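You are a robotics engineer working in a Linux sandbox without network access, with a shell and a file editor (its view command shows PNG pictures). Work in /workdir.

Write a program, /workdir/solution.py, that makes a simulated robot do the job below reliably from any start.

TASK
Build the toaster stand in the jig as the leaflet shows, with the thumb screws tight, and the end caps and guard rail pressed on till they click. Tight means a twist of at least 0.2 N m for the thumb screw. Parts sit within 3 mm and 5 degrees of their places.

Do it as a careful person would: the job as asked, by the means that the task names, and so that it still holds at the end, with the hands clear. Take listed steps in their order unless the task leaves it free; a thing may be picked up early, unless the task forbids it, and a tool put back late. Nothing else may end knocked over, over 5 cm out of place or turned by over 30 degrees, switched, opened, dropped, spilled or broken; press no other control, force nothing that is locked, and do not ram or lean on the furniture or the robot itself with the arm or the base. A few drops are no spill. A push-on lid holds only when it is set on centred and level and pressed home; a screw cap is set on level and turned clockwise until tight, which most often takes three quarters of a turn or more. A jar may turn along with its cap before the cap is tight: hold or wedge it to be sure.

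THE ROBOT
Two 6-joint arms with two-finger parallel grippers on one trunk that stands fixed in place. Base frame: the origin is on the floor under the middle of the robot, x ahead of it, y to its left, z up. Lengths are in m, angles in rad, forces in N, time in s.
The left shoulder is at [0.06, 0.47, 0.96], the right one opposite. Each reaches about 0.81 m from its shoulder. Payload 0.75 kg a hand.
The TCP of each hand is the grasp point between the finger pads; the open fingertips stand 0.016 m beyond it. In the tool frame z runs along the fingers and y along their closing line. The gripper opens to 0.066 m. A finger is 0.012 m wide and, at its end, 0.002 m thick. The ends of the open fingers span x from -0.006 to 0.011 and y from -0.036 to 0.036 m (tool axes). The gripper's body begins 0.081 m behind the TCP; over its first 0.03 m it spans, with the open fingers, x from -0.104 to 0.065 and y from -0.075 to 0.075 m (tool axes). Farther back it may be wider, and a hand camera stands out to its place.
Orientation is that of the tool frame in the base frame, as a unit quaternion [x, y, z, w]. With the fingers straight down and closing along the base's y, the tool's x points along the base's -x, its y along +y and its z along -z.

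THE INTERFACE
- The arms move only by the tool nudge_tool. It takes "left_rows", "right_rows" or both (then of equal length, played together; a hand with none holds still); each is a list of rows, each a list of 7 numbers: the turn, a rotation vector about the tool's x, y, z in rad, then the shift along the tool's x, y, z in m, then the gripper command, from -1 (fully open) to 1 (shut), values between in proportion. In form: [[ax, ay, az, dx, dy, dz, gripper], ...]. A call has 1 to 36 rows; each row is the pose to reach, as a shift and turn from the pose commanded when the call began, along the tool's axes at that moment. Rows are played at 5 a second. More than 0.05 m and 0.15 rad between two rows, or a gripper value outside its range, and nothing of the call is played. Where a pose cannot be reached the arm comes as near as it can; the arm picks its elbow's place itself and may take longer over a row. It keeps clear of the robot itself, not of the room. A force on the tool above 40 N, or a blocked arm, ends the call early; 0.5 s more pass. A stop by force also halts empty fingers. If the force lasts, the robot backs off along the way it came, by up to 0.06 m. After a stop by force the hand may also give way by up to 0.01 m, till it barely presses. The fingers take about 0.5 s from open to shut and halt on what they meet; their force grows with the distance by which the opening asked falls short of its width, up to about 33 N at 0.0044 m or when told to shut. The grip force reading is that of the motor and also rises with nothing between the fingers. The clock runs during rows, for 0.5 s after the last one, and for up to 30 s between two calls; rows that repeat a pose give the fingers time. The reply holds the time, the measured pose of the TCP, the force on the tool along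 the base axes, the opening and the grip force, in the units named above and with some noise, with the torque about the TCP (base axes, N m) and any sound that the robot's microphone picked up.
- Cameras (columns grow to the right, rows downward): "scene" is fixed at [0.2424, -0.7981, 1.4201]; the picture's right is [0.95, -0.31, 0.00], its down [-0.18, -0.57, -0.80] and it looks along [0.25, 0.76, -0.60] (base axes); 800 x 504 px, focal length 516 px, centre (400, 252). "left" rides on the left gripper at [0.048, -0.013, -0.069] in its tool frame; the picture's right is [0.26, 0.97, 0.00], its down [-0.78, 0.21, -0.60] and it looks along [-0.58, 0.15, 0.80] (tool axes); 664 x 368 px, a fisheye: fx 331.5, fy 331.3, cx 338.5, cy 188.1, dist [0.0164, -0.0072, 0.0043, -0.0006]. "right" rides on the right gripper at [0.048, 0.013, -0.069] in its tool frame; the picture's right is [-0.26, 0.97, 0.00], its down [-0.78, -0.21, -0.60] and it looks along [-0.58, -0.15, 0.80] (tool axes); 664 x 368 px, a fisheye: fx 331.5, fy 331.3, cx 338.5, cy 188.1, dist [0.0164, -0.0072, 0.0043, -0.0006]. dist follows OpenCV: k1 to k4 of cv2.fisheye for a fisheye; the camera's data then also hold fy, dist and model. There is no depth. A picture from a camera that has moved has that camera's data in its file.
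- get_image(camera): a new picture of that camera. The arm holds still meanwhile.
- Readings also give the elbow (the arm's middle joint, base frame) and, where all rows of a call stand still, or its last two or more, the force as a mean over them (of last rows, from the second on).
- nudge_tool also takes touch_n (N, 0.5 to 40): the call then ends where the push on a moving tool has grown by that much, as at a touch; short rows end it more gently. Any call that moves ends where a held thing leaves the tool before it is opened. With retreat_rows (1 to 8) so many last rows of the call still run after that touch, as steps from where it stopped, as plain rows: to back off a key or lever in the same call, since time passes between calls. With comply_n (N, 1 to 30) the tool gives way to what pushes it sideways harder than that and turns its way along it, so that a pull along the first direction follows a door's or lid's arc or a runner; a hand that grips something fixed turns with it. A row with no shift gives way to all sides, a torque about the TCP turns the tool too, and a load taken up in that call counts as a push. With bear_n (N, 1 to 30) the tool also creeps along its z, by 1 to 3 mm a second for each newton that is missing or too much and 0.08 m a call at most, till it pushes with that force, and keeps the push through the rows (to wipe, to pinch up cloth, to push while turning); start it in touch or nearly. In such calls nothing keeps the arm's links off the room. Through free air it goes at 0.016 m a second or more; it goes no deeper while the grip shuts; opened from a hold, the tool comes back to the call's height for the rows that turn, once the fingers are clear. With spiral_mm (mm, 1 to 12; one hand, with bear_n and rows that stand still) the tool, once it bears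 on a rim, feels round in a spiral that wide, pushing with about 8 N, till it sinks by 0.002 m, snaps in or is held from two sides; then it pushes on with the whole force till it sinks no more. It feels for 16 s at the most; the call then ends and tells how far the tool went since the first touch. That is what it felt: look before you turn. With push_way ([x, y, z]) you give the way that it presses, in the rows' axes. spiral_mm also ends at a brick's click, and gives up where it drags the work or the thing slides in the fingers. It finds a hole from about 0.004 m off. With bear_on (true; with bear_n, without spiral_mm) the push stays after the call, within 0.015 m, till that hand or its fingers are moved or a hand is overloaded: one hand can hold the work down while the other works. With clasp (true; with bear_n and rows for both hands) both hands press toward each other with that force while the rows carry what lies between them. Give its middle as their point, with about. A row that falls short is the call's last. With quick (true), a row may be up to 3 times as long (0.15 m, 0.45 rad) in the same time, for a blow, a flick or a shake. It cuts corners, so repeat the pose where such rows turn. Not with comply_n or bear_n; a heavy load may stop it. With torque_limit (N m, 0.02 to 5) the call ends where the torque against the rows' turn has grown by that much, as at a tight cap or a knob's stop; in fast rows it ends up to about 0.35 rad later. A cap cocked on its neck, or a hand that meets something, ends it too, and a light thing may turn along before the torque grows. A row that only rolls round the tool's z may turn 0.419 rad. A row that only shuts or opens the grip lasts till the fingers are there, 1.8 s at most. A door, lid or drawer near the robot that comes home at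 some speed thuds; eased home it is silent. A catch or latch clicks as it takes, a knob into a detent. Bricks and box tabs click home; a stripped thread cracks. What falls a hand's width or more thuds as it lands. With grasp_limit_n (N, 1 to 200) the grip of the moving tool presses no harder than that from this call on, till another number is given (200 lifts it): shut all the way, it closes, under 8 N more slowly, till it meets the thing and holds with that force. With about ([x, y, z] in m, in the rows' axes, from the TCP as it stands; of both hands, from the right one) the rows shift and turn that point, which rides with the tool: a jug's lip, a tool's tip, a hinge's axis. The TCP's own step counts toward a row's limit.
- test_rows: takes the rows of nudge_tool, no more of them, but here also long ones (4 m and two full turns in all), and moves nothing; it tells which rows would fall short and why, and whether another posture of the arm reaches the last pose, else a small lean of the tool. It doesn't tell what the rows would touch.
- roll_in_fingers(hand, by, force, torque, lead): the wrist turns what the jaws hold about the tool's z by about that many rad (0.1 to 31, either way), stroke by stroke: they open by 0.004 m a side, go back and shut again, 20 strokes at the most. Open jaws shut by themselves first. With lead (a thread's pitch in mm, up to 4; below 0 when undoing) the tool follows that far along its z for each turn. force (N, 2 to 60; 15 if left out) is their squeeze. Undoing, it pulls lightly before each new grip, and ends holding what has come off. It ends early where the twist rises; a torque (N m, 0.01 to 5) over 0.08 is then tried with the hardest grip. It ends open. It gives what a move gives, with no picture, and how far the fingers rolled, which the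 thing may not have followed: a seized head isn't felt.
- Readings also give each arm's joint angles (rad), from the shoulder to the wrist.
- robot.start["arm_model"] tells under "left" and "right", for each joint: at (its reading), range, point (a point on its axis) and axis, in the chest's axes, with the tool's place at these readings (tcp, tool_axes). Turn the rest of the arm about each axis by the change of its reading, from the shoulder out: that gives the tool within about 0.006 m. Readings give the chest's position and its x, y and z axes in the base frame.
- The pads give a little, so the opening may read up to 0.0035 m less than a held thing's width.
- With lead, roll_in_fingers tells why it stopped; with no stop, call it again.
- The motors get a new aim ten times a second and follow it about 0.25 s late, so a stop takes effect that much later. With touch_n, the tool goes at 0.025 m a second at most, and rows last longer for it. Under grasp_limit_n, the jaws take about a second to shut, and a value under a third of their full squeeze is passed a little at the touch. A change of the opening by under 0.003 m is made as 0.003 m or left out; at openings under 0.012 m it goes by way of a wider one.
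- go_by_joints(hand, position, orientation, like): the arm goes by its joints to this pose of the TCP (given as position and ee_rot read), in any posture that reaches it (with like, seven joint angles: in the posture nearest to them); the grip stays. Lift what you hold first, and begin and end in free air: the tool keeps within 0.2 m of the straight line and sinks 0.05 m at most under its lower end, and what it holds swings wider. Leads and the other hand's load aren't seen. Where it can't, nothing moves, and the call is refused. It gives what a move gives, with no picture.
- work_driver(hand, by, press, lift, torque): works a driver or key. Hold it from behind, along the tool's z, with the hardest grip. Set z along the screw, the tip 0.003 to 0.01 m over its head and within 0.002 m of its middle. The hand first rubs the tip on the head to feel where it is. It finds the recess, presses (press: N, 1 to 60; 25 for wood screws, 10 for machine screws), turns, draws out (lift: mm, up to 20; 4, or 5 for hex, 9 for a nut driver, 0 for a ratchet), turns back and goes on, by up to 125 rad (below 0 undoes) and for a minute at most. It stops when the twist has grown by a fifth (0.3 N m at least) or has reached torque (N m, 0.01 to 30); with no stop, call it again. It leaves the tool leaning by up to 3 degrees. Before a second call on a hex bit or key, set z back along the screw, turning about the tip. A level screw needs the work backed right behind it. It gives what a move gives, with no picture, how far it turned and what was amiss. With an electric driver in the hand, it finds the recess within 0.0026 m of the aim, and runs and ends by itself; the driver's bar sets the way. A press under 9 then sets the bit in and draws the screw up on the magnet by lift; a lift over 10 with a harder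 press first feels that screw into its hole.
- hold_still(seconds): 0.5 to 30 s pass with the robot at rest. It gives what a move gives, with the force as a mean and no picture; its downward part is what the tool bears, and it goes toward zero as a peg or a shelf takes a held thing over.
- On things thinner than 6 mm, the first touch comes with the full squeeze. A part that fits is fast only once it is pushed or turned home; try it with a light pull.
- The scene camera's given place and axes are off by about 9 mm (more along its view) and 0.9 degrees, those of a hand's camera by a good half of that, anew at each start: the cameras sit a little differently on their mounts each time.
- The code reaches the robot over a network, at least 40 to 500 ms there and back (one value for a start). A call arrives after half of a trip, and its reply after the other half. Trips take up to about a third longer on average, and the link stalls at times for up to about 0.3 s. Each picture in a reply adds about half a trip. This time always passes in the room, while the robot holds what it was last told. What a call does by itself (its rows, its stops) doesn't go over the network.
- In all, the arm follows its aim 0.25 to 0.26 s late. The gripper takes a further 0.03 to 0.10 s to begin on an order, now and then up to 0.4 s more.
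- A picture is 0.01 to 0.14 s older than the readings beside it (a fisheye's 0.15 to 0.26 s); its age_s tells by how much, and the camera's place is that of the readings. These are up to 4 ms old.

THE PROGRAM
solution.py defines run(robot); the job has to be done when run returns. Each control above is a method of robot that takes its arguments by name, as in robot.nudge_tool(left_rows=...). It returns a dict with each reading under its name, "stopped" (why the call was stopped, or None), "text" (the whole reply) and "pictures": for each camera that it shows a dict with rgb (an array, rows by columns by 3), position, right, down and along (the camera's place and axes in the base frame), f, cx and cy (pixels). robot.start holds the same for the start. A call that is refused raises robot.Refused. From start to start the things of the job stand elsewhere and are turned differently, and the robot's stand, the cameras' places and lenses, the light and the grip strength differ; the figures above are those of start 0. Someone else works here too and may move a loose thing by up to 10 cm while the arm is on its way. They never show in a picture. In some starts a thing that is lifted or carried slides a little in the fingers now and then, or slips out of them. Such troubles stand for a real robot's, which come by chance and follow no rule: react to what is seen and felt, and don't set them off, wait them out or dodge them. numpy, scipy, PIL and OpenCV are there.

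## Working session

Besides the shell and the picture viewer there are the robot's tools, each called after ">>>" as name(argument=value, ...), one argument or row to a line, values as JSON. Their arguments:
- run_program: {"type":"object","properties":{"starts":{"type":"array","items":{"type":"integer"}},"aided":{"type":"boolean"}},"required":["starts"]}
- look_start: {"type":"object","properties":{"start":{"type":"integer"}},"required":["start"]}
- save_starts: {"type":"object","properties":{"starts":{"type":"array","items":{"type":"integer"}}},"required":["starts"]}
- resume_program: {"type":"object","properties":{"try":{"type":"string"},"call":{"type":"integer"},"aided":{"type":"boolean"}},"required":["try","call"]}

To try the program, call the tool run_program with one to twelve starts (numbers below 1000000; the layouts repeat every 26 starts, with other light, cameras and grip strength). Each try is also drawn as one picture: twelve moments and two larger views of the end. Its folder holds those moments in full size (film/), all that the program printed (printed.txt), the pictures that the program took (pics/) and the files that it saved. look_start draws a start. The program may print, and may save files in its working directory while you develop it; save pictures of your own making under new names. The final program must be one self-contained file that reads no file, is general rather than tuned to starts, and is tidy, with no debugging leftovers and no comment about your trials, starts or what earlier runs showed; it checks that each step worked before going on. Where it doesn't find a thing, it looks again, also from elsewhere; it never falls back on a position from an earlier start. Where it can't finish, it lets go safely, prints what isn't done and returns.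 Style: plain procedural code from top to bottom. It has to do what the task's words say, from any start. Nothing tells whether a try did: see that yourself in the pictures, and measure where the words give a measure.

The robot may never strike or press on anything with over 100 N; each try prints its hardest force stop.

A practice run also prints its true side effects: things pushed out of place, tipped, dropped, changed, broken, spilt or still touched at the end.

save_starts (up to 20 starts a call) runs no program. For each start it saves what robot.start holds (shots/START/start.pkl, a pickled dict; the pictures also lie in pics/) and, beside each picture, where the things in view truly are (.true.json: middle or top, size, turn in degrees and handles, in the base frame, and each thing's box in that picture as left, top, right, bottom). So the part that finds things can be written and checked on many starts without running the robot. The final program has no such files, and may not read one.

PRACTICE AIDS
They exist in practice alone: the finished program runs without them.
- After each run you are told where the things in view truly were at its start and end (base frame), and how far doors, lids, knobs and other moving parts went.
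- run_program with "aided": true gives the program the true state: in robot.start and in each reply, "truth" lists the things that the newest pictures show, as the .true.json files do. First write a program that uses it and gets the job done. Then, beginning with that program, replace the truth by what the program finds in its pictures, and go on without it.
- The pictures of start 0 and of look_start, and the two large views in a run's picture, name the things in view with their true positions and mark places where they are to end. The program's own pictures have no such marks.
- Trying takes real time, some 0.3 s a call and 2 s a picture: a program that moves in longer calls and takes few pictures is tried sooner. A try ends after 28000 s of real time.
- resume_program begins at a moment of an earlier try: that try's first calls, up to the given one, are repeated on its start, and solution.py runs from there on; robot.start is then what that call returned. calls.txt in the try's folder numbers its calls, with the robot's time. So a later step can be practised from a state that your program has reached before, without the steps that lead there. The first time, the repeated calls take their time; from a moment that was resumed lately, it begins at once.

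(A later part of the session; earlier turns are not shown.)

```bash
cd /workdir; cat src/j_grasp.py src/k_seats.py
```

```text
# ---------------------------------------------------------------- choosing grips

MARGINS = (0.009, 0.005)
BACK_OFF = 0.04
PICK_LIFTS = {"frame": 0.04, "brace": 0.035, "shelf": 0.04, "screw": 0.035, "cap": 0.03, "rail": 0.04, "hook": 0.035}
SLIDES = (0, 0.025, 0.05)
GRIPS = {}


def pinches(centre, closing, approach, width, tilts, depths, cost=0.0):
    """Grips across a place of a thing (mm), leaning by each tilt about the closing line, either way round."""
    found = []
    for tilt, side, depth in itertools.product(tilts, SIDES, depths):
        R = axes_from(turn(closing * tilt * DEG) @ approach, side * closing)
        found.append((pose((centre - R @ (3, 0, depth)) * MM, R), width * MM, cost + 0.012 * max(depth - 6, 0) ** 2))
    return found


def pinches_of(kind):
    fan, half, ring = range(-90, 91, 10), range(-60, 61, 15), range(-180, 180, 10)
    if kind == "frame":
        top = [pinches((x, 0, 162.5), Y, -Z, 15, fan, [3]) for x in range(-60, 61, 15)]
        return top + [pinches((x, 0, 162.5), Z, y * Y, 15, half, [3], 0.5) for x in (-65, -22, 22, 65) for y in SIDES]
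    if kind == "brace":
        return [pinches((x, 0, 0), turn(X * roll * DEG) @ Y, turn(X * roll * DEG) @ -Z,
                        15 * (np.cos(roll * DEG) + abs(np.sin(roll * DEG))), half, [4, 7] if roll else [6, 10], 1.0 * (roll != 0))
                for x in range(-60, 61, 20) for roll in (-50, -41, 0, 41, 50)]
    if kind == "shelf":
        pocket = [pinches((-97.3, 0, z), X, -Z, 14.6, half, [9], 0.15 * (z - 13)) for z in (13, 14, 15)]
        return pocket + [pinches((-91, y, 9), Z, X, 18, half, [-8]) for y in (-25, 25)]
    if kind == "rail":
        return [pinches((x, 0, 61), turn(X * roll * DEG) @ Y, turn(X * roll * DEG) @ -Z, 6, half, [6], 0.4 * (abs(roll) < 40))
                for x in range(-60, 61, 30) for roll in range(-90, 91, 15)]
    if kind == "screw":
        knob = [pinches((0, 0, 21), turn(Z * a * DEG) @ X, -Z, 25.2, ring, [6, 10]) for a in range(0, 180, 15)]
        return knob + [pinches((0, 0, 7), axis, -Z, 14, ring, [10], 1.5) for axis in (X, Y)]
    if kind == "cap":
        sides = [pinches((0, 0, 10), axis, -Z, 21.8, ring, [8, 11]) for axis in (X, Y)]
        corners = [pinches((0, 0, z), turn(Z * a * DEG) @ X, -Z, 30.4, range(-85, 86, 5), [7, 11], 0.8 + 0.05 * (z + abs(a % 90 - 45)))
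                   for a in (35, 45, 55, 125, 135, 145) for z in (10, 14)]
        return sides + corners + [pinches((0, 0, 9), Z, X, 18, range(0, 360, 15), [9], 1.0)]
    head = [pinches((-5, 0, z), axis, -Z, width, ring, [9, 11, 13], 0.15 * (z - 7)) for axis, width in ((X, 19.2), (Y, 13.8)) for z in (7, 9)]
    shank = [pinches((-11, 0, -25), turn(Z * a * DEG) @ X, -Z, 3, range(0, 360, 20), [13], 1.5) for a in range(0, 180, 30)]
    return head + shank + [pinches((-17, 0, -38), Y, Z, 3, range(0, 360, 15), [9], 1.0)]


def grips_of(kind):
    """The poses of the tool on a thing, in the thing's axes, with their widths and how little each is liked."""
    if kind not in GRIPS:
        tools, widths, costs = map(np.array, zip(*itertools.chain(*pinches_of(kind))))
        clear = np.ones(len(tools), bool)
        for arm, back in itertools.product(world.arms.values(), (0, 0.012, 0.025)):
            balls = hand_at(arm, backed(tools, back), widths + 2 * MARGINS[-1])
            clear &= gap_to(balls.reshape(-1, 4), FORMS[kind], np.eye(4)).reshape(len(tools), -1).min(1) > 1.5 * MM
        GRIPS[kind] = Record(tools=tools[clear], widths=widths[clear], costs=costs[clear])
    return GRIPS[kind]


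def backed(T, distance):
    return T @ pose((0, 0, -distance))


def raised(T, height):
    return pose(height * Z) @ T


def tipped(T, share=1.0):
    """The shelf's pose as the side with the pockets is raised about the other."""
    return turned(T, share * 65 * DEG * T[:3, 1], carry(T, (0.085, 0, 0)))


def drawn_near(T, distance):
    """The shelf's pose as it is drawn lengthwise toward the robot."""
    return shifted(T, -distance * np.sign(T[0, 1]) * T[:3, 1])


def hand_at(arm, tools, openings):
    """The balls of a hand for many poses, each with its own opening."""
    balls = placed_balls(tools, hand_balls(arm, 0))
    sides = np.repeat([0.5, -0.5, 0], [len(FINGER_BALLS), len(FINGER_BALLS), len(body_balls(1))])
    balls[..., :3] += sides[:, None] * (tools[:, :3, 1] * openings[:, None])[:, None]
    return balls


def reach_cost(arm, mass, *stages):
    """How hard it is for an arm to take a load through poses that lie near each other; infinite if it can't."""
    q = joints_for(arm, np.array(stages), true_shoulder(arm)) - arm.errors[OFFSETS]
    room = leeway(q).min(0)
    cost = 0.6 * ramp(room, 0.3, 0) ** 2 + 1.2 * ramp(q[0, ..., 2], 1.2, 0.42) ** 2 + 0.5 * ramp(q[0, ..., 4], 0.6, 0.15)
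    usable = (room > 0.04 - 0.025 * world.boldness) & (np.ptp(q, axis=0).max(-1) < 1) & (q[0, ..., 2] > least_bend(mass))
    return np.where(usable, cost + ramp(q[0, ..., 2] - least_bend(mass), 0.4, 0) ** 2, np.inf)


def way_cost(thing, a, b):
    return (0.5 + 8 * thing.mass) * joint_span(a, b)


def room_cost(arm, tools, widths, lift, placed):
    """How tight it is for the hand to get to these poses and lift from them, and the margin to open the fingers by."""
    def gap(chosen, poses, openings):
        return np.concatenate([room_gap(hand_at(arm, poses[part], openings[part]), placed)
                               for part in np.array_split(chosen, len(chosen) // 300 + 1)]) + 1.2 * MM * world.boldness

    costs, gaps = np.full((len(MARGINS), len(tools)), np.inf), np.full((len(MARGINS), len(tools)), -1.0)
    free = np.arange(len(tools))
    for k in reversed(range(len(MARGINS))):
        gaps[k, free] = gap(free, tools, widths + 2 * MARGINS[k])
        free = free[gaps[k, free] > 0]
    free = np.nonzero(gaps[-1] > 0)[0]
    if len(free):
        links = chain(arm, joints_for(arm, tools[free], true_shoulder(arm)), true_shoulder(arm))
        others = [room_gap(link_balls(links), placed) - 8 * MM]
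        others += [gap(free, backed(tools, back), widths + 2 * MARGINS[-1]) for back in (0.012, 0.025, BACK_OFF)]
        others += [gap(free, raised(tools, share * lift), widths) for share in (0, 0.5, 1)]
        gaps[:, free] = np.minimum(gaps[:, free], np.min(others, 0))
        costs = np.where(gaps > 0.3 * MM, 2.5 * ramp(gaps, 7 * MM, 0) ** 2 + 0.3 * ramp(gaps, 0.025, 0), np.inf)
    costs[-1] += 0.3
    return costs.min(0), np.array(MARGINS)[costs.argmin(0)]


def costs_at(arm, thing, grips, poses, lift, chosen=None, load=None):
    """For each pose of a thing and each grip, how hard it is to take it or leave it there, and the fingers' margin."""
    poses = np.array(poses)[:, None]
    tools = poses @ grips.tools
    costs = reach_cost(arm, thing.mass if load is None else load, tools, raised(tools, lift), backed(tools, BACK_OFF))
    costs += weight_cost(thing, poses, grips.tools)
    if chosen is not None:
        costs[:, ~chosen] = np.inf
    margins, (i, k) = np.zeros(costs.shape), np.nonzero(costs < 9)
    if len(i):
        keys = np.round(np.column_stack([tools[i, k, :3].reshape(-1, 12), grips.widths[k]]) * 2000 + 0.123)
        _, first, same = np.unique(keys, axis=0, return_index=True, return_inverse=True)
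        yielding = [other for other in world.things if world.boldness > 1 and other.kind in SMALL and not other.done]
        room, margin = room_cost(arm, tools[i, k][first], grips.widths[k][first], lift, obstacles([thing, *yielding]))
        margins[i, k] = margin[same]
        costs[i, k] += room[same]
    return np.where(margins > 0, costs, np.inf), margins


def costs_of_taking(arm, thing, grips):
    """For each grip, how hard it is to take a thing from where it rests, the fingers' margin and the joints after it."""
    T = place(thing)
    (costs,), (margins,) = costs_at(arm, thing, grips, [T], PICK_LIFTS[thing.kind], load=min(thing.mass, 0.25))
    if thing.kind == "brace" and not thing.lodged:
        costs[grips.widths > 16 * MM] = np.inf
    if thing.kind == "shelf":
        ways = [[tipped(drawn_near(T, slide), share) @ grips.tools for share in (0, 0.33, 0.66, 1)] for slide in SLIDES]
        costs += np.min([reach_cost(arm, 0.25, *way[2::-1]) + reach_cost(arm, thing.mass, raised(way[3], 0.04), *way[2:]) + 8 * slide
                         for way, slide in zip(ways, SLIDES)], 0) - 2
        T = tipped(T)
    return Record(costs=costs + grips.costs, margins=margins, q=readings_for(arm, T @ grips.tools))


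def some_of(costs, count):
    """A mixed choice of the cheaper grips, as a mask."""
    chosen = np.zeros(len(costs), bool)
    chosen[np.argsort(costs - RANDOM.gumbel(size=len(costs)))[:count]] = True
    return chosen & np.isfinite(costs)


def hands_apart(giver, taker, grips, a, b):
    """For pairs of grips on one thing, how near the two hands come to each other."""
    sets = []
    for arm, chosen in ((giver, a), (taker, b)):
        openings = grips.widths[chosen] + 2 * MARGINS[-1]
        balls = hand_at(arm, grips.tools[chosen], openings - MARGINS[-1])[:, ::2]
        sets.append((balls, hand_at(arm, backed(grips.tools[chosen], 0.015), openings)[:, 1::2]))
    ours, theirs = (np.concatenate(pair, 1).astype(np.float32) for pair in sets)
    flat = theirs.reshape(-1, 4)
    return np.array([((cdist(flat[:, :3], balls[:, :3]) - balls[:, 3]).min(1) - flat[:, 3]).reshape(len(b), -1).min(1)
                     for balls in ours])


def hand_over_plan(thing, grips, giver, start, end):
    """The cheapest way to pass a thing to the other hand: its cost, both grips' numbers and the pose in the air."""
    taker = other_arm(giver)
    a, b = (np.nonzero(some_of(each.costs, 45))[0] for each in (start, end))
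    if not len(a) or not len(b):
        return np.inf, None, None, None
    gaps = hands_apart(giver, taker, grips, a, b)
    pairs = start.costs[a, None] + end.costs[b] + np.where(gaps > 3 * MM, 2 * ramp(gaps, 0.025, 0) ** 2, np.inf)
    count = min(4000, 1200000 // pairs.size, 30000 // len(a))
    poses = np.tile(np.eye(4), (count, 1, 1, 1))
    lean = RANDOM.normal(size=(count, 3)) * (1, 1, 0) * (0.8 if thing.mass < 0.08 else 0.1)
    if thing.kind == "shelf":
        lean = RANDOM.uniform(52 * DEG, 85 * DEG, (count, 1)) * Y
    poses[:, 0, :3, :3] = spin(RANDOM.uniform(-np.pi, np.pi, count), 2) @ Rotation.from_rotvec(lean).as_matrix()
    poses[:, 0, :3, 3] = RANDOM.uniform((0.3, -0.15, 0.9), (0.52, 0.15, 1.15), (count, 3))
    poses[:, 0, :3, 3] -= poses[:, 0, :3, :3] @ grips.tools[a, :3, 3].mean(0)
    poses = poses[room_gap(placed_balls(poses[:, 0], thing.form.balls), obstacles([thing])) > 0.03]
    ours, theirs = (reach_cost(arm, thing.mass, poses @ tools, backed(poses @ tools, BACK_OFF))
                    + weight_cost(thing, poses, tools) + way_cost(thing, readings_for(arm, poses @ tools), q)
                    for arm, tools, q in ((giver, grips.tools[a], start.q[a]), (taker, grips.tools[b], end.q[b])))
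    total = pairs + ours[:, :, None] + theirs[:, None] + 2 * poses[:, :, 2, 3, None] - 2
    for h, i, k in zip(*np.unravel_index(np.argsort(total, None)[:300:3], total.shape)):
        if np.isfinite(total[h, i, k]):
            balls = [arm_balls(arm, true_links(arm, readings_for(arm, poses[h, 0] @ grips.tools[n])), 0.03)
                     for arm, n in ((giver, a[i]), (taker, b[k]))]
            forearms = min(ball_gap(balls[0][-6:], balls[1]), ball_gap(balls[1][-6:], balls[0]))
            if min(forearms, room_gap(np.vstack(balls), obstacles([thing]))) > 0.025:
                return total[h, i, k], a[i], b[k], poses[h, 0]
    return np.inf, None, None, None


def free_spots(thing):
    """Places on the mounted shelf where a small thing has room."""
    shelves = [shelf for shelf in things_of("shelf") if shelf.done and thing.kind in SMALL]
    spots = [carry(place(shelf), (x, y, 0.004)) for shelf in shelves for x, y in ((-0.045, -0.07), (-0.045, 0.07), (-0.01, 0))]
    return [spot for spot in spots if gaps_to(np.array([[*spot, 0]]), obstacles([thing, *shelves]))[0] > 0.035]


def stations_for(thing):
    """Poses in which a small thing can be laid on the shelf, to be taken anew."""
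    rests = {"cap": [np.eye(3), turn(np.pi / 2 * X), turn(-np.pi / 2 * X), turn(np.pi / 2 * Y), turn(-np.pi / 2 * Y)],
             "hook": RESTS["hook"][2:], "screw": [turn(69 * DEG * axis) for axis in (X, Y, -X, -Y)]}.get(thing.kind, [])
    stations = []
    for spot, rest, yaw in itertools.product(free_spots(thing), rests, range(0, 360, 30)):
        T = pose(R=turn(yaw * DEG * Z) @ rest)
        T[:3, 3] = spot - (*middle_of(thing.form, T)[:2], carry(T, thing.form.corners)[:, 2].min())
        stations.append(Record(pose=T, seat=None, cost=0.0))
    return stations


def plan_move(thing, goals, lodgings, shunned):
    """The next leg of the easiest way of a thing to one of its goals, or None: two grips and what lies between."""
    grips, arms, holder = grips_of(thing.kind), list(world.arms.values()), in_hand(thing)
    if holder:
        grips = joined(Record(tools=inverse(thing.pose)[None], widths=[holder.width], costs=[holder.grip_cost]), grips)
    starts, ends, plans, poses = {}, {}, [], np.array([goal.pose for goal in goals])
    for arm in arms:
        if holder:
            costs = np.where((np.arange(len(grips.costs)) == 0) & (arm is holder), grips.costs, np.inf)
            starts[arm.name] = Record(costs=costs, margins=np.full(len(costs), MARGINS[-1]), q=np.tile(arm.q, (len(costs), 1)))
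        else:
            starts[arm.name] = costs_of_taking(arm, thing, grips)
            for grip in shunned:
                starts[arm.name].costs += 2 * ramp(np.abs(grips.tools - grip.tool)[:, :3, :3].max((1, 2)), 0.6, 0) * (grip.arm is arm)
        costs, margins = costs_at(arm, thing, grips, poses, DEPTHS[thing.kind] + 0.012)
        if thing.kind == "shelf":
            costs[:, grips.widths < 16 * MM] = np.inf
        ends[arm.name] = Record(costs=costs.min(0) + 2 * grips.costs, goals=costs.argmin(0), margins=margins,
                                q=readings_for(arm, poses[costs.argmin(0)] @ grips.tools))

    def grip(arm, k, margin):
        return Record(arm=arm, tool=grips.tools[k], width=grips.widths[k], cost=grips.costs[k], margin=margin)

    def add_plan(way, cost, arm, k, last_arm, last, to=None, margin=None):
        goal = ends[last_arm.name].goals[last]
        plans.append(Record(way=way, cost=cost, first=grip(arm, k, starts[arm.name].margins[k]), to=to or goals[goal],
                            last=grip(last_arm, last, margin or ends[last_arm.name].margins[goal, last])))

    def good_enough():
        return min(plan.cost for plan in plans) < 3 + 2 * bool(holder)

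    for arm in arms:
        start, end = starts[arm.name], ends[arm.name]
        total = start.costs + end.costs - grips.costs + way_cost(thing, start.q, end.q)
        add_plan("direct", total.min(), arm, total.argmin(), arm, total.argmin())
    for arm in [] if good_enough() else arms:
        cost, a, b, T = hand_over_plan(thing, grips, arm, starts[arm.name], ends[other_arm(arm).name])
        if T is not None:
            add_plan("hand over", cost + (3 if thing.kind in SMALL else 1.5), arm, a, other_arm(arm), b, Record(pose=T))
    stops = [] if good_enough() else stations_for(thing) + lodgings
    if stops:
        onward = np.min([(costs_at(arm, thing, grips, [stop.pose for stop in stops], 0.03, some_of(ends[arm.name].costs, 25))[0]
                          + ends[arm.name].costs).min(1) for arm in arms], 0)
        stops = [Record(**{**vars(stops[k]), "pose": raised(stops[k].pose, drop), "cost": stops[k].cost + onward[k] + 250 * drop})
                 for k in np.argsort(onward)[:40] for drop in ((0, 0.003, 0.007) if holder and not stops[k].seat else (0,))]
        for arm in arms:
            costs, margins = costs_at(arm, thing, grips, [stop.pose for stop in stops], 0.03, some_of(starts[arm.name].costs, 40))
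            total = 0.5 * costs + starts[arm.name].costs + [[stop.cost] for stop in stops]
            s, k = np.unravel_index(total.argmin(), total.shape)
            add_plan("lodge" if stops[s].seat else "put down", total[s, k] + 1, arm, k, arm, k, stops[s], margins[s, k])
    best = min(plans, key=lambda plan: plan.cost)
    return best if np.isfinite(best.cost) else None


# ---------------------------------------------------------------- where the parts belong

# For each kind: how deep it sinks from first touch to its seat, and the points of it that have to find their holes.
DEPTHS = {"frame": 0.036, "brace": 0.018, "shelf": 0.012, "screw": 0.012, "cap": 0.01, "rail": 0.013, "hook": 0.0165}
TIPS = {"frame": [(x * POST_X, 0, 0) for x in SIDES], "brace": [(x * 120, 0, -7.5) for x in SIDES],
        "shelf": [(0, y * FRAME_Y, 0) for y in SIDES], "screw": [(0, 0, -12)], "cap": oblong(0, 0, 8, 8, 0),
        "rail": [(x * BUSH_Y, 0, 0) for x in SIDES], "hook": oblong(0, 0, 2.7, 5.1, -16.5)}
RESTING = {"screw": 0.006, "cap": 0.001, "rail": 0.001}
TURNS = {"brace": 2, "rail": 2, "cap": 4, "screw": 24}


def seat(kind, name, base, at, yaw=0):
    """A place for a part on a base thing, in mm and degrees."""
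    return Record(kind=kind, name=name, base=base, pose=pose(np.multiply(at, MM), turn(yaw * DEG * Z)), thing=None, pins=None,
                  turns=0, fast=False, turned=0.0, rest=RESTING.get(kind, 0.0) * ("tray" not in base.kind))


def mounted(kind):
    return [each.thing for each in world.seats if each.kind == kind and each.thing]


def seats_for(kind):
    """The places of one step of the leaflet, the farthest from the robot first."""
    jig, names = things_of("jig")[0], {-1: "right", 1: "left"}
    if kind == "frame":
        return [seat(kind, f"{names[y]} side frame", jig, (0, y * FRAME_Y, 12), 90 + 90 * y) for y in (1, -1)]
    frames = sorted(mounted("frame"), key=lambda frame: place(frame)[1, 3])
    if kind == "brace":
        seats = [seat(kind, f"{name} cross brace", jig, (x, 0, 68.5), 90) for name, x in zip(("back", "middle", "front"), BRACE_X)]
        for each, x in zip(seats, BRACE_X):
            each.pins = [(frames[0], (x, 20, 56.5)), (frames[1], (-x, 20, 56.5))]
        return seats
    if kind == "shelf":
        seats = [seat(kind, "shelf", jig, (0, 0, 182))]
        seats[0].pins = [(frame, (0, 0, 170)) for frame in frames]
        return seats
    corners = [(x, y, f"{row} {names[y]}") for x, row in ((1, "back"), (-1, "front")) for y in SIDES]
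    if kind == "cap":
        return [seat(kind, name + " end cap", frames[y > 0], (-y * x * POST_X, 0, 195)) for x, y, name in corners]
    shelf = mounted("shelf")[0]
    if kind == "screw":
        return [seat(kind, name + " thumb screw", shelf, (x * SCREW_X, y * FRAME_Y, 4)) for x, y, name in corners]
    if kind == "rail":
        return [seat(kind, "guard rail", shelf, (BUSH_X, 0, 4), 90)]
    return [seat(kind, f"hook {k + 3}", shelf, (POCKET_X, k * POCKET_PITCH, 18)) for k in range(-2, 3)]


def goal_of(seat, turns=0):
    """The pose of a part in its seat; a part that spans the frames goes by where their pins truly are."""
    T = place(seat.base) @ seat.pose
    if seat.pins:
        a, b = (carry(place(frame), np.multiply(point, MM)) for frame, point in seat.pins)
        T = turned(pose((a + b) / 2, T[:3, :3]), np.cross(place(seat.base)[:3, 1], unit(b - a)))
    return T @ pose(R=turn(2 * np.pi * turns / TURNS.get(seat.kind, 1) * Z))


def ways_into(seats, cost=0.0):
    return [Record(pose=goal_of(seat, turns), seat=seat, turns=turns, cost=cost)
            for seat in seats for turns in range(TURNS.get(seat.kind, 1))]


def lodgings_for(thing, seats):
    """Other free places in which a part can be left standing, to be taken anew."""
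    kind = thing.kind
    if thing.lodged or kind not in ("brace", "screw", "hook"):
        return []
    places = [each for each in world.seats if each.kind == kind and not any(each is wanted for wanted in seats)]
    if kind != "brace":
        places += [seat(kind, "place in the tray", tray, at) for tray in things_of("small tray") for at in TRAY_PLACES[kind][2]]
    others = [(other.form, place(other)) for other in world.things if other.kind in (kind, *SMALL) and other is not thing]
    return ways_into([each for each in places if gaps_to(placed_balls(goal_of(each), thing.form.balls), others).min() > 5 * MM], 0.5)


def plan_for(thing, seats, shunned=()):
    if thing.kind == "screw" and not in_hand(thing):
        thing.pose = thing.pose @ pose(R=turn(np.arctan2(-place(thing)[2, 0], place(thing)[2, 1]) * Z))
    return plan_move(thing, ways_into(seats), lodgings_for(thing, seats), shunned)
```

```bash
cd /workdir; cat src/l_hands.py
```

```text
# ---------------------------------------------------------------- keeping track

PADS = np.array([0.003, 0, 0.008])


def landmarks():
    return [thing for thing in world.things if thing.kind not in SMALL and not in_hand(thing)]


def look_at(camera, *things, but=None):
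    """Take a picture and fit the large things and these to it; gives the view."""
    return look(camera, [*(other for other in landmarks() if not any(other is thing for thing in (*things, but))), *things])


def watch(arm, thing, points, before):
    """A picture of some points of a thing from a new side, in a list that is empty if the hand finds no way to one."""
    near, far = (0.1, 0.22) if thing.kind in SMALL else (0.2, 0.38)
    eyes = [view.pose[:3, 3] for view in before]
    if arm.held or not (go_to_see(arm, points, near, far, eyes, 10 * DEG) or go_to_see(arm, points, far, 2 * far, eyes, 10 * DEG)):
        return []
    return [look_at(arm.name, but=thing)]


def take_views(thing, views):
    for view in views:
        measure_things(view, [thing])
        trace("view", view.camera, view.fits[thing.name], snap(view))  #D
    take_reading(world.reading)


def doubt_between(thing, other, points):
    """How unsure the places of some of a thing's points are, sideways, as seen from another body."""
    T, rates = place(thing), rates_between(thing, other)
    sideways = [(step_at(T[:3, 3], point) @ rates)[3:5] for point in carry(T, points)]
    return max(np.sqrt(np.linalg.eigvalsh(J @ world.spread @ J.T)[-1]) for J in sideways)


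def unsettle_stand():
    for thing in landmarks():
        if thing.done or thing.kind == "jig":
            unsettle(thing, 0.1, 0.4)


def slip_of(thing, turn_deg, shift_mm):
    """The spread of a held thing that may have turned about the closing line and slid between the pads."""
    tool = place(thing.parent)
    M = step_at(carry(tool, PADS), place(thing)[:3, 3]) @ both(tool[:3, :3])
    pried = 2.5 if thing.kind == "shelf" else 1
    return M @ size_of(turn_deg * np.array([0.4 * pried, 1, 0.4]), shift_mm * np.array([1, 0.3, 1])) @ M.T


def see_held(arm, views=None):
    """Find how the held thing sits in the fingers; if it seems to have shifted, the other hand looks too."""
    thing, views = arm.held, views or [look_at(arm.name)]
    swings = (0, 20, -20, 45, -45, 75, -75) if thing.mass < 0.08 else (0, 8, -8)
    for attempt in range(4):
        T, slack = place(thing), 2.5 if thing.kind in SMALL else 1.5
        best = near = fit_near(thing, views, T, slip_of(thing, slack, 1.5))
        if near.fit < 0.72 and near.count >= 12:
            starts = [turned(T, angle * DEG * arm.pose[:3, 1], carry(arm.pose, PADS)) for angle in swings[:3 + 4 * attempt]]
            far = max((fit_near(thing, views, start, slip_of(thing, 4 * slack, 4)) for start in starts), key=lambda each: each.merit)
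            best = far if far.fit > near.fit + 0.1 and far.merit > near.merit else near
            trace("held far", far.fit, far.count, step_between(T, far.pose) * np.repeat([1 / DEG, 1 / MM], 3))  #D
        trace("held", near.fit, near.count, in_hand_text(arm))  #D
        if best is near and (near.fit > 0.58 or near.count < 12) or best.fit > 0.62 and len(views) > 1:
            if best is not near:
                thing.pose = inverse(arm.pose) @ best.pose
            loosen(thing, slip_of(thing, slack, 1.5))
            return take_views(thing, views)
        for view in views[-1:]: snap(view)  #D
        if attempt < 3:
            views = views + watch(other_arm(arm), thing, carry(arm.pose, PADS), views)
    if thing.kind in SMALL:
        set_aside(arm)
    raise Trouble("it has shifted in the fingers")


# ---------------------------------------------------------------- taking and leaving

def go_to(arm, T):
    """Travel to a pose; if the other arm is in the way, it makes room."""
    q, other = readings_for(arm, T), other_arm(arm)
    if leeway(q) < -0.08:
        raise Trouble("it is out of reach")
    if not other.held and gap_between(arm, q) < FAR:
        park(other)
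    if not travel(arm, q, ((0.025, 400), (0.013, 1200))):
        if not other.held:
            park(other)
        if not travel(arm, q, ((0.013, 1200), (0.008, 2400))):
            raise Trouble("there is no way there")


def approach(arm, target, back, tolerance):
    """Bring the pads to a pose, or to some way before it, along the fingers."""
    return bring(arm, backed(target, back), [PADS], target[:3, 2], tolerance, 3)


def close_on(thing, grip):
    """Go for a thing and shut the fingers on it."""
    arm, opening = grip.arm, grip.width + 2 * grip.margin
    arm.grip = grip_for(opening)
    go_to(arm, backed(place(thing) @ grip.tool, BACK_OFF))
    if in_hand(thing):
        loosen(thing, slip_of(thing, 1.5, 1.5))
    else:
        unsettle(thing, 1.5 if thing.kind in SMALL else 0.4, 1.5)
    for back, tolerance in ((0.02, 1.5 * MM), (0, 1.2 * MM)):
        view = look_at(arm.name, thing)
        trace("before", thing.name, view.fits[thing.name], snap(view))  #D
        if belies(view, thing):
            trouble = "it is not where it was"
            break
        if not approach(arm, place(thing) @ grip.tool, back, tolerance):
            trouble = "the fingers have met something"
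            break
    else:
        set_grip(arm, 1.0)
        arm.width, arm.grip_cost, trouble = grip.width, grip.cost, "the fingers have missed it"
        trace("shut", arm.opening / MM, "of", grip.width / MM)  #D
        if max(grip.width - 4.5 * MM, 0.3 * grip.width) < arm.opening < grip.width + 1.6 * MM:
            return
        set_grip(arm, grip_for(max(opening, arm.opening + 0.006)))
    glide(arm, backed(place(thing) @ grip.tool, BACK_OFF))
    if not in_hand(thing):
        forget(thing)
    raise Trouble(trouble)


def note_held(arm, thing, grip):
    """The fingers have drawn the thing between them."""
    attach(thing, arm)
    arm.held, arm.borne, wanted = thing, 1.0, inverse(grip.tool)
    loosen(thing, slip_of(thing, 1.5, 1))
    step = step_at(thing.pose[:3, 3], PADS) @ step_between(thing.pose, wanted)
    rates = np.zeros((3, len(world.spread)))
    rates[:, thing.slot] = step_at(thing.pose[:3, 3], PADS)[[0, 2, 4]]
    world.spread[thing.slot, thing.slot] += np.diag([step[0], 0, step[2], 0, step[4], 0]) ** 2
    learn(rates, step[[0, 2, 4]], np.diag([1.5 * DEG, 1.5 * DEG, 0.5 * MM]) ** 2)
    thing.G0 = (arm, thing.pose.copy())  #D


def let_go(arm, opening, parent=None, spread=None):
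    """Open the fingers and back off along them."""
    thing = arm.held
    if thing:
        attach(thing, parent)
        loosen(thing, size_of(1.5, 1.5) if spread is None else spread, middle_of(thing.form, place(thing)))
    arm.held = None
    set_grip(arm, grip_for(opening))
    glide(arm, backed(arm.pose, BACK_OFF))


def wiggle(arm, start, target, radius, twist=0.0):
    """Go from one pose to another in a widening and narrowing spiral."""
    step, shares = step_between(start, target), np.linspace(0, 1, 24)
    sizes, angles = np.sin((0.25 + 0.75 * shares) * np.pi), 23 * shares * np.pi / 4
    poses = [moved(start, share * step + size * np.array([0, 0, twist * np.sin(0.6 * a), radius * np.cos(a), radius * np.sin(a), 0]))
             for share, size, a in zip(shares, sizes, angles)]
    follow(arm, readings_for(arm, poses), free=False)


def way_out(thing):
    """The first shift that lifts a thing most freely from among the others."""
    ways = [Z] + [unit((np.cos(a), np.sin(a), rise)) for rise in (2, 0.8) for a in np.arange(8) * np.pi / 4]
    arm, placed = in_hand(thing), obstacles([thing])
    balls = np.vstack([placed_balls(place(thing), thing.form.balls), placed_balls(arm.pose, hand_balls(arm, arm.opening))])
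    before = room_gap(balls[:, None], placed)
    steps = np.linspace(0.15, 1, 7) * PICK_LIFTS[thing.kind]
    rubbing = [np.maximum(np.minimum(before, 2 * MM) - room_gap((balls + np.append(way, 0) * steps[:, None, None])[:, :, None], placed),
                          0).max(1).sum() + 0.01 * (1 - way[2]) for way in ways]
    return ways[int(np.argmin(rubbing))] * PICK_LIFTS[thing.kind]


def comes_along(arm, tray, height):
    """Whether a tray has risen with the part that is being drawn out of it."""
    unsettle(tray, 0.4, 1.5)
    views, T = [look_at(arm.name)], place(tray)
    M = step_at(middle_of(arm.held.form, place(arm.held)), T[:3, 3])
    lying = fit_near(tray, views, T, slack_of(tray, T, 1))
    risen = lying if lying.fit > 0.72 else fit_near(tray, views, raised(T, 0.8 * height), M @ size_of(250 * height, 300 * height) @ M.T)
    trace("tray", lying.fit, lying.count, risen.fit, snap(views[0]))  #D
    return risen.fit > max(lying.fit + 0.1, 0.6)


def draw_out(arm, bearer):
    """Lift the held part out of its hole; if it binds there, set it back and shake it loose."""
    thing, start, tray = arm.held, arm.pose, bearer if "tray" in bearer.kind else None
    for radius in np.array([2.5 * (thing.kind == "rail" or not tray), 2.5, 3.5, 4.5]) * MM:
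        last = start
        for height in (0.011, 0.024):
            if radius:
                wiggle(arm, last, raised(start, height), radius, 1.5 * DEG)
            else:
                glide(arm, raised(start, height), speed=0.2)
            last = raised(start, height)
            if tray and comes_along(arm, tray, height):
                break
        else:
            return glide(arm, raised(start, PICK_LIFTS[thing.kind]), speed=0.25)
        glide(arm, start, speed=0.15, free=False)
    let_go(arm, arm.width + 2 * MARGINS[-1], tray)
    raise Trouble("it sticks in its tray")


def tip_up(arm):
    """Raise the shelf by its pocket till it all but hangs from the fingers, then lift it."""
    shelf, hold = arm.held, inverse(arm.held.pose)
    for slide in SLIDES:
        T = drawn_near(place(shelf), slide)
        if readings_for(arm, raised(tipped(T), 0.04) @ hold)[2] > least_bend(shelf.mass) + 0.15:
            break
    trace("slide", slide * 1000)  #D
    arm.borne = 0.0
    if slide:
        glide(arm, raised(T, -MM) @ hold, speed=0.2, free=False)
    arm.borne = 0.5
    path = [raised(tipped(T, share), -2 * MM) @ hold for share in np.linspace(0.05, 1, 20)]
    follow(arm, paced(arm, [arm.q, *readings_for(arm, path)], 0.4), free=False)
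    arm.borne = 1.0
    glide(arm, raised(tipped(T), 0.04) @ hold, speed=0.25)


def pick_up(thing, grip):
    arm, bearer = grip.arm, thing.parent
    close_on(thing, grip)
    thing.home = place(thing)
    note_held(arm, thing, grip)
    in_hole = thing.kind in ("rail", "screw", "hook") and any(apart_from(thing.home, T) < 4 * MM for T in usual_places(thing.kind))
    if thing.kind == "shelf":
        tip_up(arm)
    elif bearer and (in_hole or "tray" not in bearer.kind):
        draw_out(arm, bearer)
    else:
        glide(arm, shifted(arm.pose, way_out(thing) if thing.kind in SMALL else PICK_LIFTS[thing.kind] * Z), speed=0.25)
    trace("lifted", arm.opening / MM)  #D
    for other in world.things:
        if not other.done and other is not thing and norm(middle_of(other.form, place(other)) - thing.home[:3, 3]) < 0.2:
            unsettle(other, 0.3, 1.2 if other is bearer else 0.5)
    see_held(arm)


def carry_to(arm, T):
    go_to(arm, T @ inverse(arm.held.pose))


def pass_over(thing, plan):
    """Pass a thing from one hand to the other in the air."""
    giver, taker = plan.first.arm, plan.last.arm
    carry_to(giver, plan.to.pose)
    views = [look_at(giver.name)]
    if thing.kind == "shelf":
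        views += watch(taker, thing, carry(place(thing), [plan.last.tool[:3, 3], thing.form.centre]), [])
    see_held(giver, views)
    grip = Record(**{**vars(plan.last), "margin": MARGINS[thing.kind in SMALL]})
    close_on(thing, grip)
    giver.held = None
    set_grip(giver, grip_for(giver.width + 2 * grip.margin))
    note_held(taker, thing, grip)
    glide(giver, backed(giver.pose, BACK_OFF))
    park(giver)
    see_held(taker)


def put_down(arm, T, margin):
    """Leave the held thing at rest in a pose."""
    thing = arm.held
    carry_to(arm, raised(T, 0.03))
    see_held(arm)
    bring(arm, raised(T, 0.008) @ inverse(thing.pose), thing.pose[None, :3, 3], -Z, 2 * MM, 2)
    glide(arm, raised(T, -0.001) @ inverse(thing.pose), free=False)
    let_go(arm, arm.width + 2 * margin, spread=size_of(6, 3))
    thing.lodged = False
    view = look_at(arm.name, thing)
    trace("put down", view.fits[thing.name], snap(view))  #D
    if not shows(view, thing):
        forget(thing)
        raise Trouble("it has rolled away")


def set_aside(arm):
    """Be rid of the held thing: a small one is let go just over the shelf, another goes back to where it was."""
    thing, spots = arm.held, free_spots(arm.held)
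    if not spots:
        target = tipped(thing.home) if thing.kind == "shelf" else thing.home
        carry_to(arm, raised(target, PICK_LIFTS[thing.kind]))
        ways = [tipped(thing.home, share) for share in np.linspace(1, 0, 7)] if thing.kind == "shelf" else [target]
        glide(arm, *(T @ inverse(thing.pose) for T in ways), speed=0.2, free=False)
    else:
        tools = np.tile(np.eye(4), (1500, 1, 1))
        tools[:, :3, :3] = Rotation.random(len(tools), rng=RANDOM).as_matrix()
        points = np.vstack([carry(thing.pose, thing.form.corners), PADS + 0.016 * Z])
        tools[:, :3, 3] = np.array(spots)[RANDOM.integers(len(spots), size=len(tools))] - tools[:, :3, :3] @ PADS * (1, 1, 0)
        tools[:, 2, 3] += 0.003 - (tools[:, 2, :3] @ points.T).min(1)
        costs = reach_cost(arm, 0, tools, raised(tools, 0.03), backed(tools, BACK_OFF))
        costs += 60 * (tools @ thing.pose)[:, 2] @ np.append(thing.form.centre, 1)
        costs += 9 * (room_gap(hand_at(arm, tools, np.full(len(tools), arm.opening + 0.016)), obstacles([thing])) < 4 * MM)
        go_to(arm, raised(tools[costs.argmin()], 0.03))
        glide(arm, tools[costs.argmin()], speed=0.2, free=False)
    let_go(arm, arm.opening + 0.016)
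    forget(thing)


# ---------------------------------------------------------------- fitting a part into its seat

def tips_of(kind):
    return np.multiply(TIPS[kind], MM)


def gauge(arm, seat):
    """Look, also with the other hand, until it is sure enough how the held part stands to its seat."""
    thing, other, tips = arm.held, other_arm(arm), tips_of(seat.kind)
    points = np.vstack([carry(place(thing), tips), carry(raised(goal_of(seat), DEPTHS[thing.kind]), tips)])
    views = [look_at(arm.name)]
    views += watch(other, thing, points, views)
    see_held(arm, views)
    for _ in range(2):
        trace("doubt", doubt_between(thing, seat.base, tips) / MM)  #D
        if doubt_between(thing, seat.base, tips) > (0.8 if thing.kind in SMALL else 0.6) * MM:
            more = watch(other, thing, points, views)
            take_views(thing, more)
            views += more


def height_over(thing, goal):
    tips = tips_of(thing.kind)
    return carry(inverse(goal) @ place(thing), tips)[:, 2].mean() - tips[:, 2].mean()


def sink(arm, seat, turns):
    """Lower the held part into its seat; False if it stays on top."""
    thing, depth = arm.held, DEPTHS[seat.kind]
    goal = goal_of(seat, turns)
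    tips = carry(thing.pose, tips_of(thing.kind))

    def tool_at(height):
        return raised(goal, height) @ inverse(thing.pose)

    bring(arm, tool_at(depth + 0.004), tips, -Z, 0.9 * MM, 5)
    height, lowest = depth + 0.004, seat.rest - 3 * MM
    while height > lowest:
        lower = max(height - (0.01 if height > depth else 0.008), lowest)
        glide(arm, tool_at(lower), start=tool_at(height), speed=0.15, free=False)
        height = lower
        trace("sink", height / MM, "is", height_over(thing, goal) / MM, off_target(arm, tool_at(height), tips, -Z)[0] / MM, arm.opening / MM)  #D
        for radius in (2.5 * MM, 4.5 * MM, None):
            if height_over(thing, goal) < max(height, seat.rest) + 3.5 * MM:
                break
            if radius is None:
                return False
            wiggle(arm, tool_at(height), tool_at(height), radius, 0.3 * radius / max(np.ptp(tips, axis=0).max() / 2, 0.02))
            trace("wiggled", height_over(thing, goal) / MM)  #D
    return True


def misfit(seat, T):
    """How far a part at this pose is from its seat, where 1 is the most that may be."""
    steps = np.array([step_between(goal_of(seat, k), T) for k in range(TURNS.get(seat.kind, 1))])
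    if not seat.fast:
        steps[:, 5] -= np.clip(steps[:, 5], 0, seat.rest)
    if seat.kind == "screw":
        steps[:, 2] = 0
    leaning = np.linalg.norm(steps[:, :3], axis=1) / ((12 if seat.kind in SMALL else 4.5) * DEG)
    return np.maximum(leaning, np.linalg.norm(steps[:, 3:], axis=1) / (2.8 * MM)).min()


def whereabouts(thing, seat, turns, views):
    """Where the pictures show a part: in its seat, unless another pose fits them clearly better."""
    goal, depth = raised(goal_of(seat, turns), seat.rest * (not seat.fast)), DEPTHS[seat.kind]
    best = fit_near(thing, views, goal, slack_of(thing, goal, 0.8))
    best.astray = False
    if best.fit < 0.88:
        starts = (place(thing), raised(goal, depth / 3), raised(goal, 0.8 * depth))
        stray = max((fit_near(thing, views, T, slack_of(thing, T, 4)) for T in starts), key=lambda each: each.merit)
        stray.astray = misfit(seat, stray.pose) > 1
        trace("where", best.fit, best.count, "stray", stray.fit, stray.count, step_between(goal, stray.pose) * np.repeat([1 / DEG, 1 / MM], 3))  #D
        if stray.fit > max(best.fit + 0.06, 0.6) and stray.merit > best.merit:
            best = stray
    best.seated = best.fit > 0.58 and not best.astray
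    return best


def set_in(arm, seat, turns):
    """Bring the held part over its seat and lower it in."""
    thing, hover, clicks = arm.held, DEPTHS[seat.kind] + 0.012, world.clicks
    carry_to(arm, raised(goal_of(seat, turns), hover))
    mark_point("hover")  #D
    for _ in range(3):
        gauge(arm, seat)
        sunk = sink(arm, seat, turns)
        unsettle_stand()
        if world.clicks > clicks or sunk and not whereabouts(thing, seat, turns, [look_at(name) for name in HANDS]).astray:
            return
        glide(arm, raised(goal_of(seat, turns), hover) @ inverse(thing.pose), free=False)
    raise Trouble("it does not go in")


def seen_in(arm, thing, seat, turns):
    """Look whether a part that has been let go is in its seat, and from other sides if that is in doubt."""
    points = carry(goal_of(seat), np.vstack([tips_of(seat.kind), thing.form.centre]))
    views = [look_at(name, but=thing) for name in HANDS]
    for watcher in (arm, other_arm(arm), None):
        found = whereabouts(thing, seat, turns, views)
        if found.seated or not watcher:
            break
        views += watch(watcher, thing, points, views)
    if found.fit > 0.58:
        set_place(thing, found.pose, slack_of(thing, found.pose, 1), seat.base)
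        take_views(thing, views)
    else:
        for view in views: snap(view)  #D
        forget(thing)
    return found.seated
```

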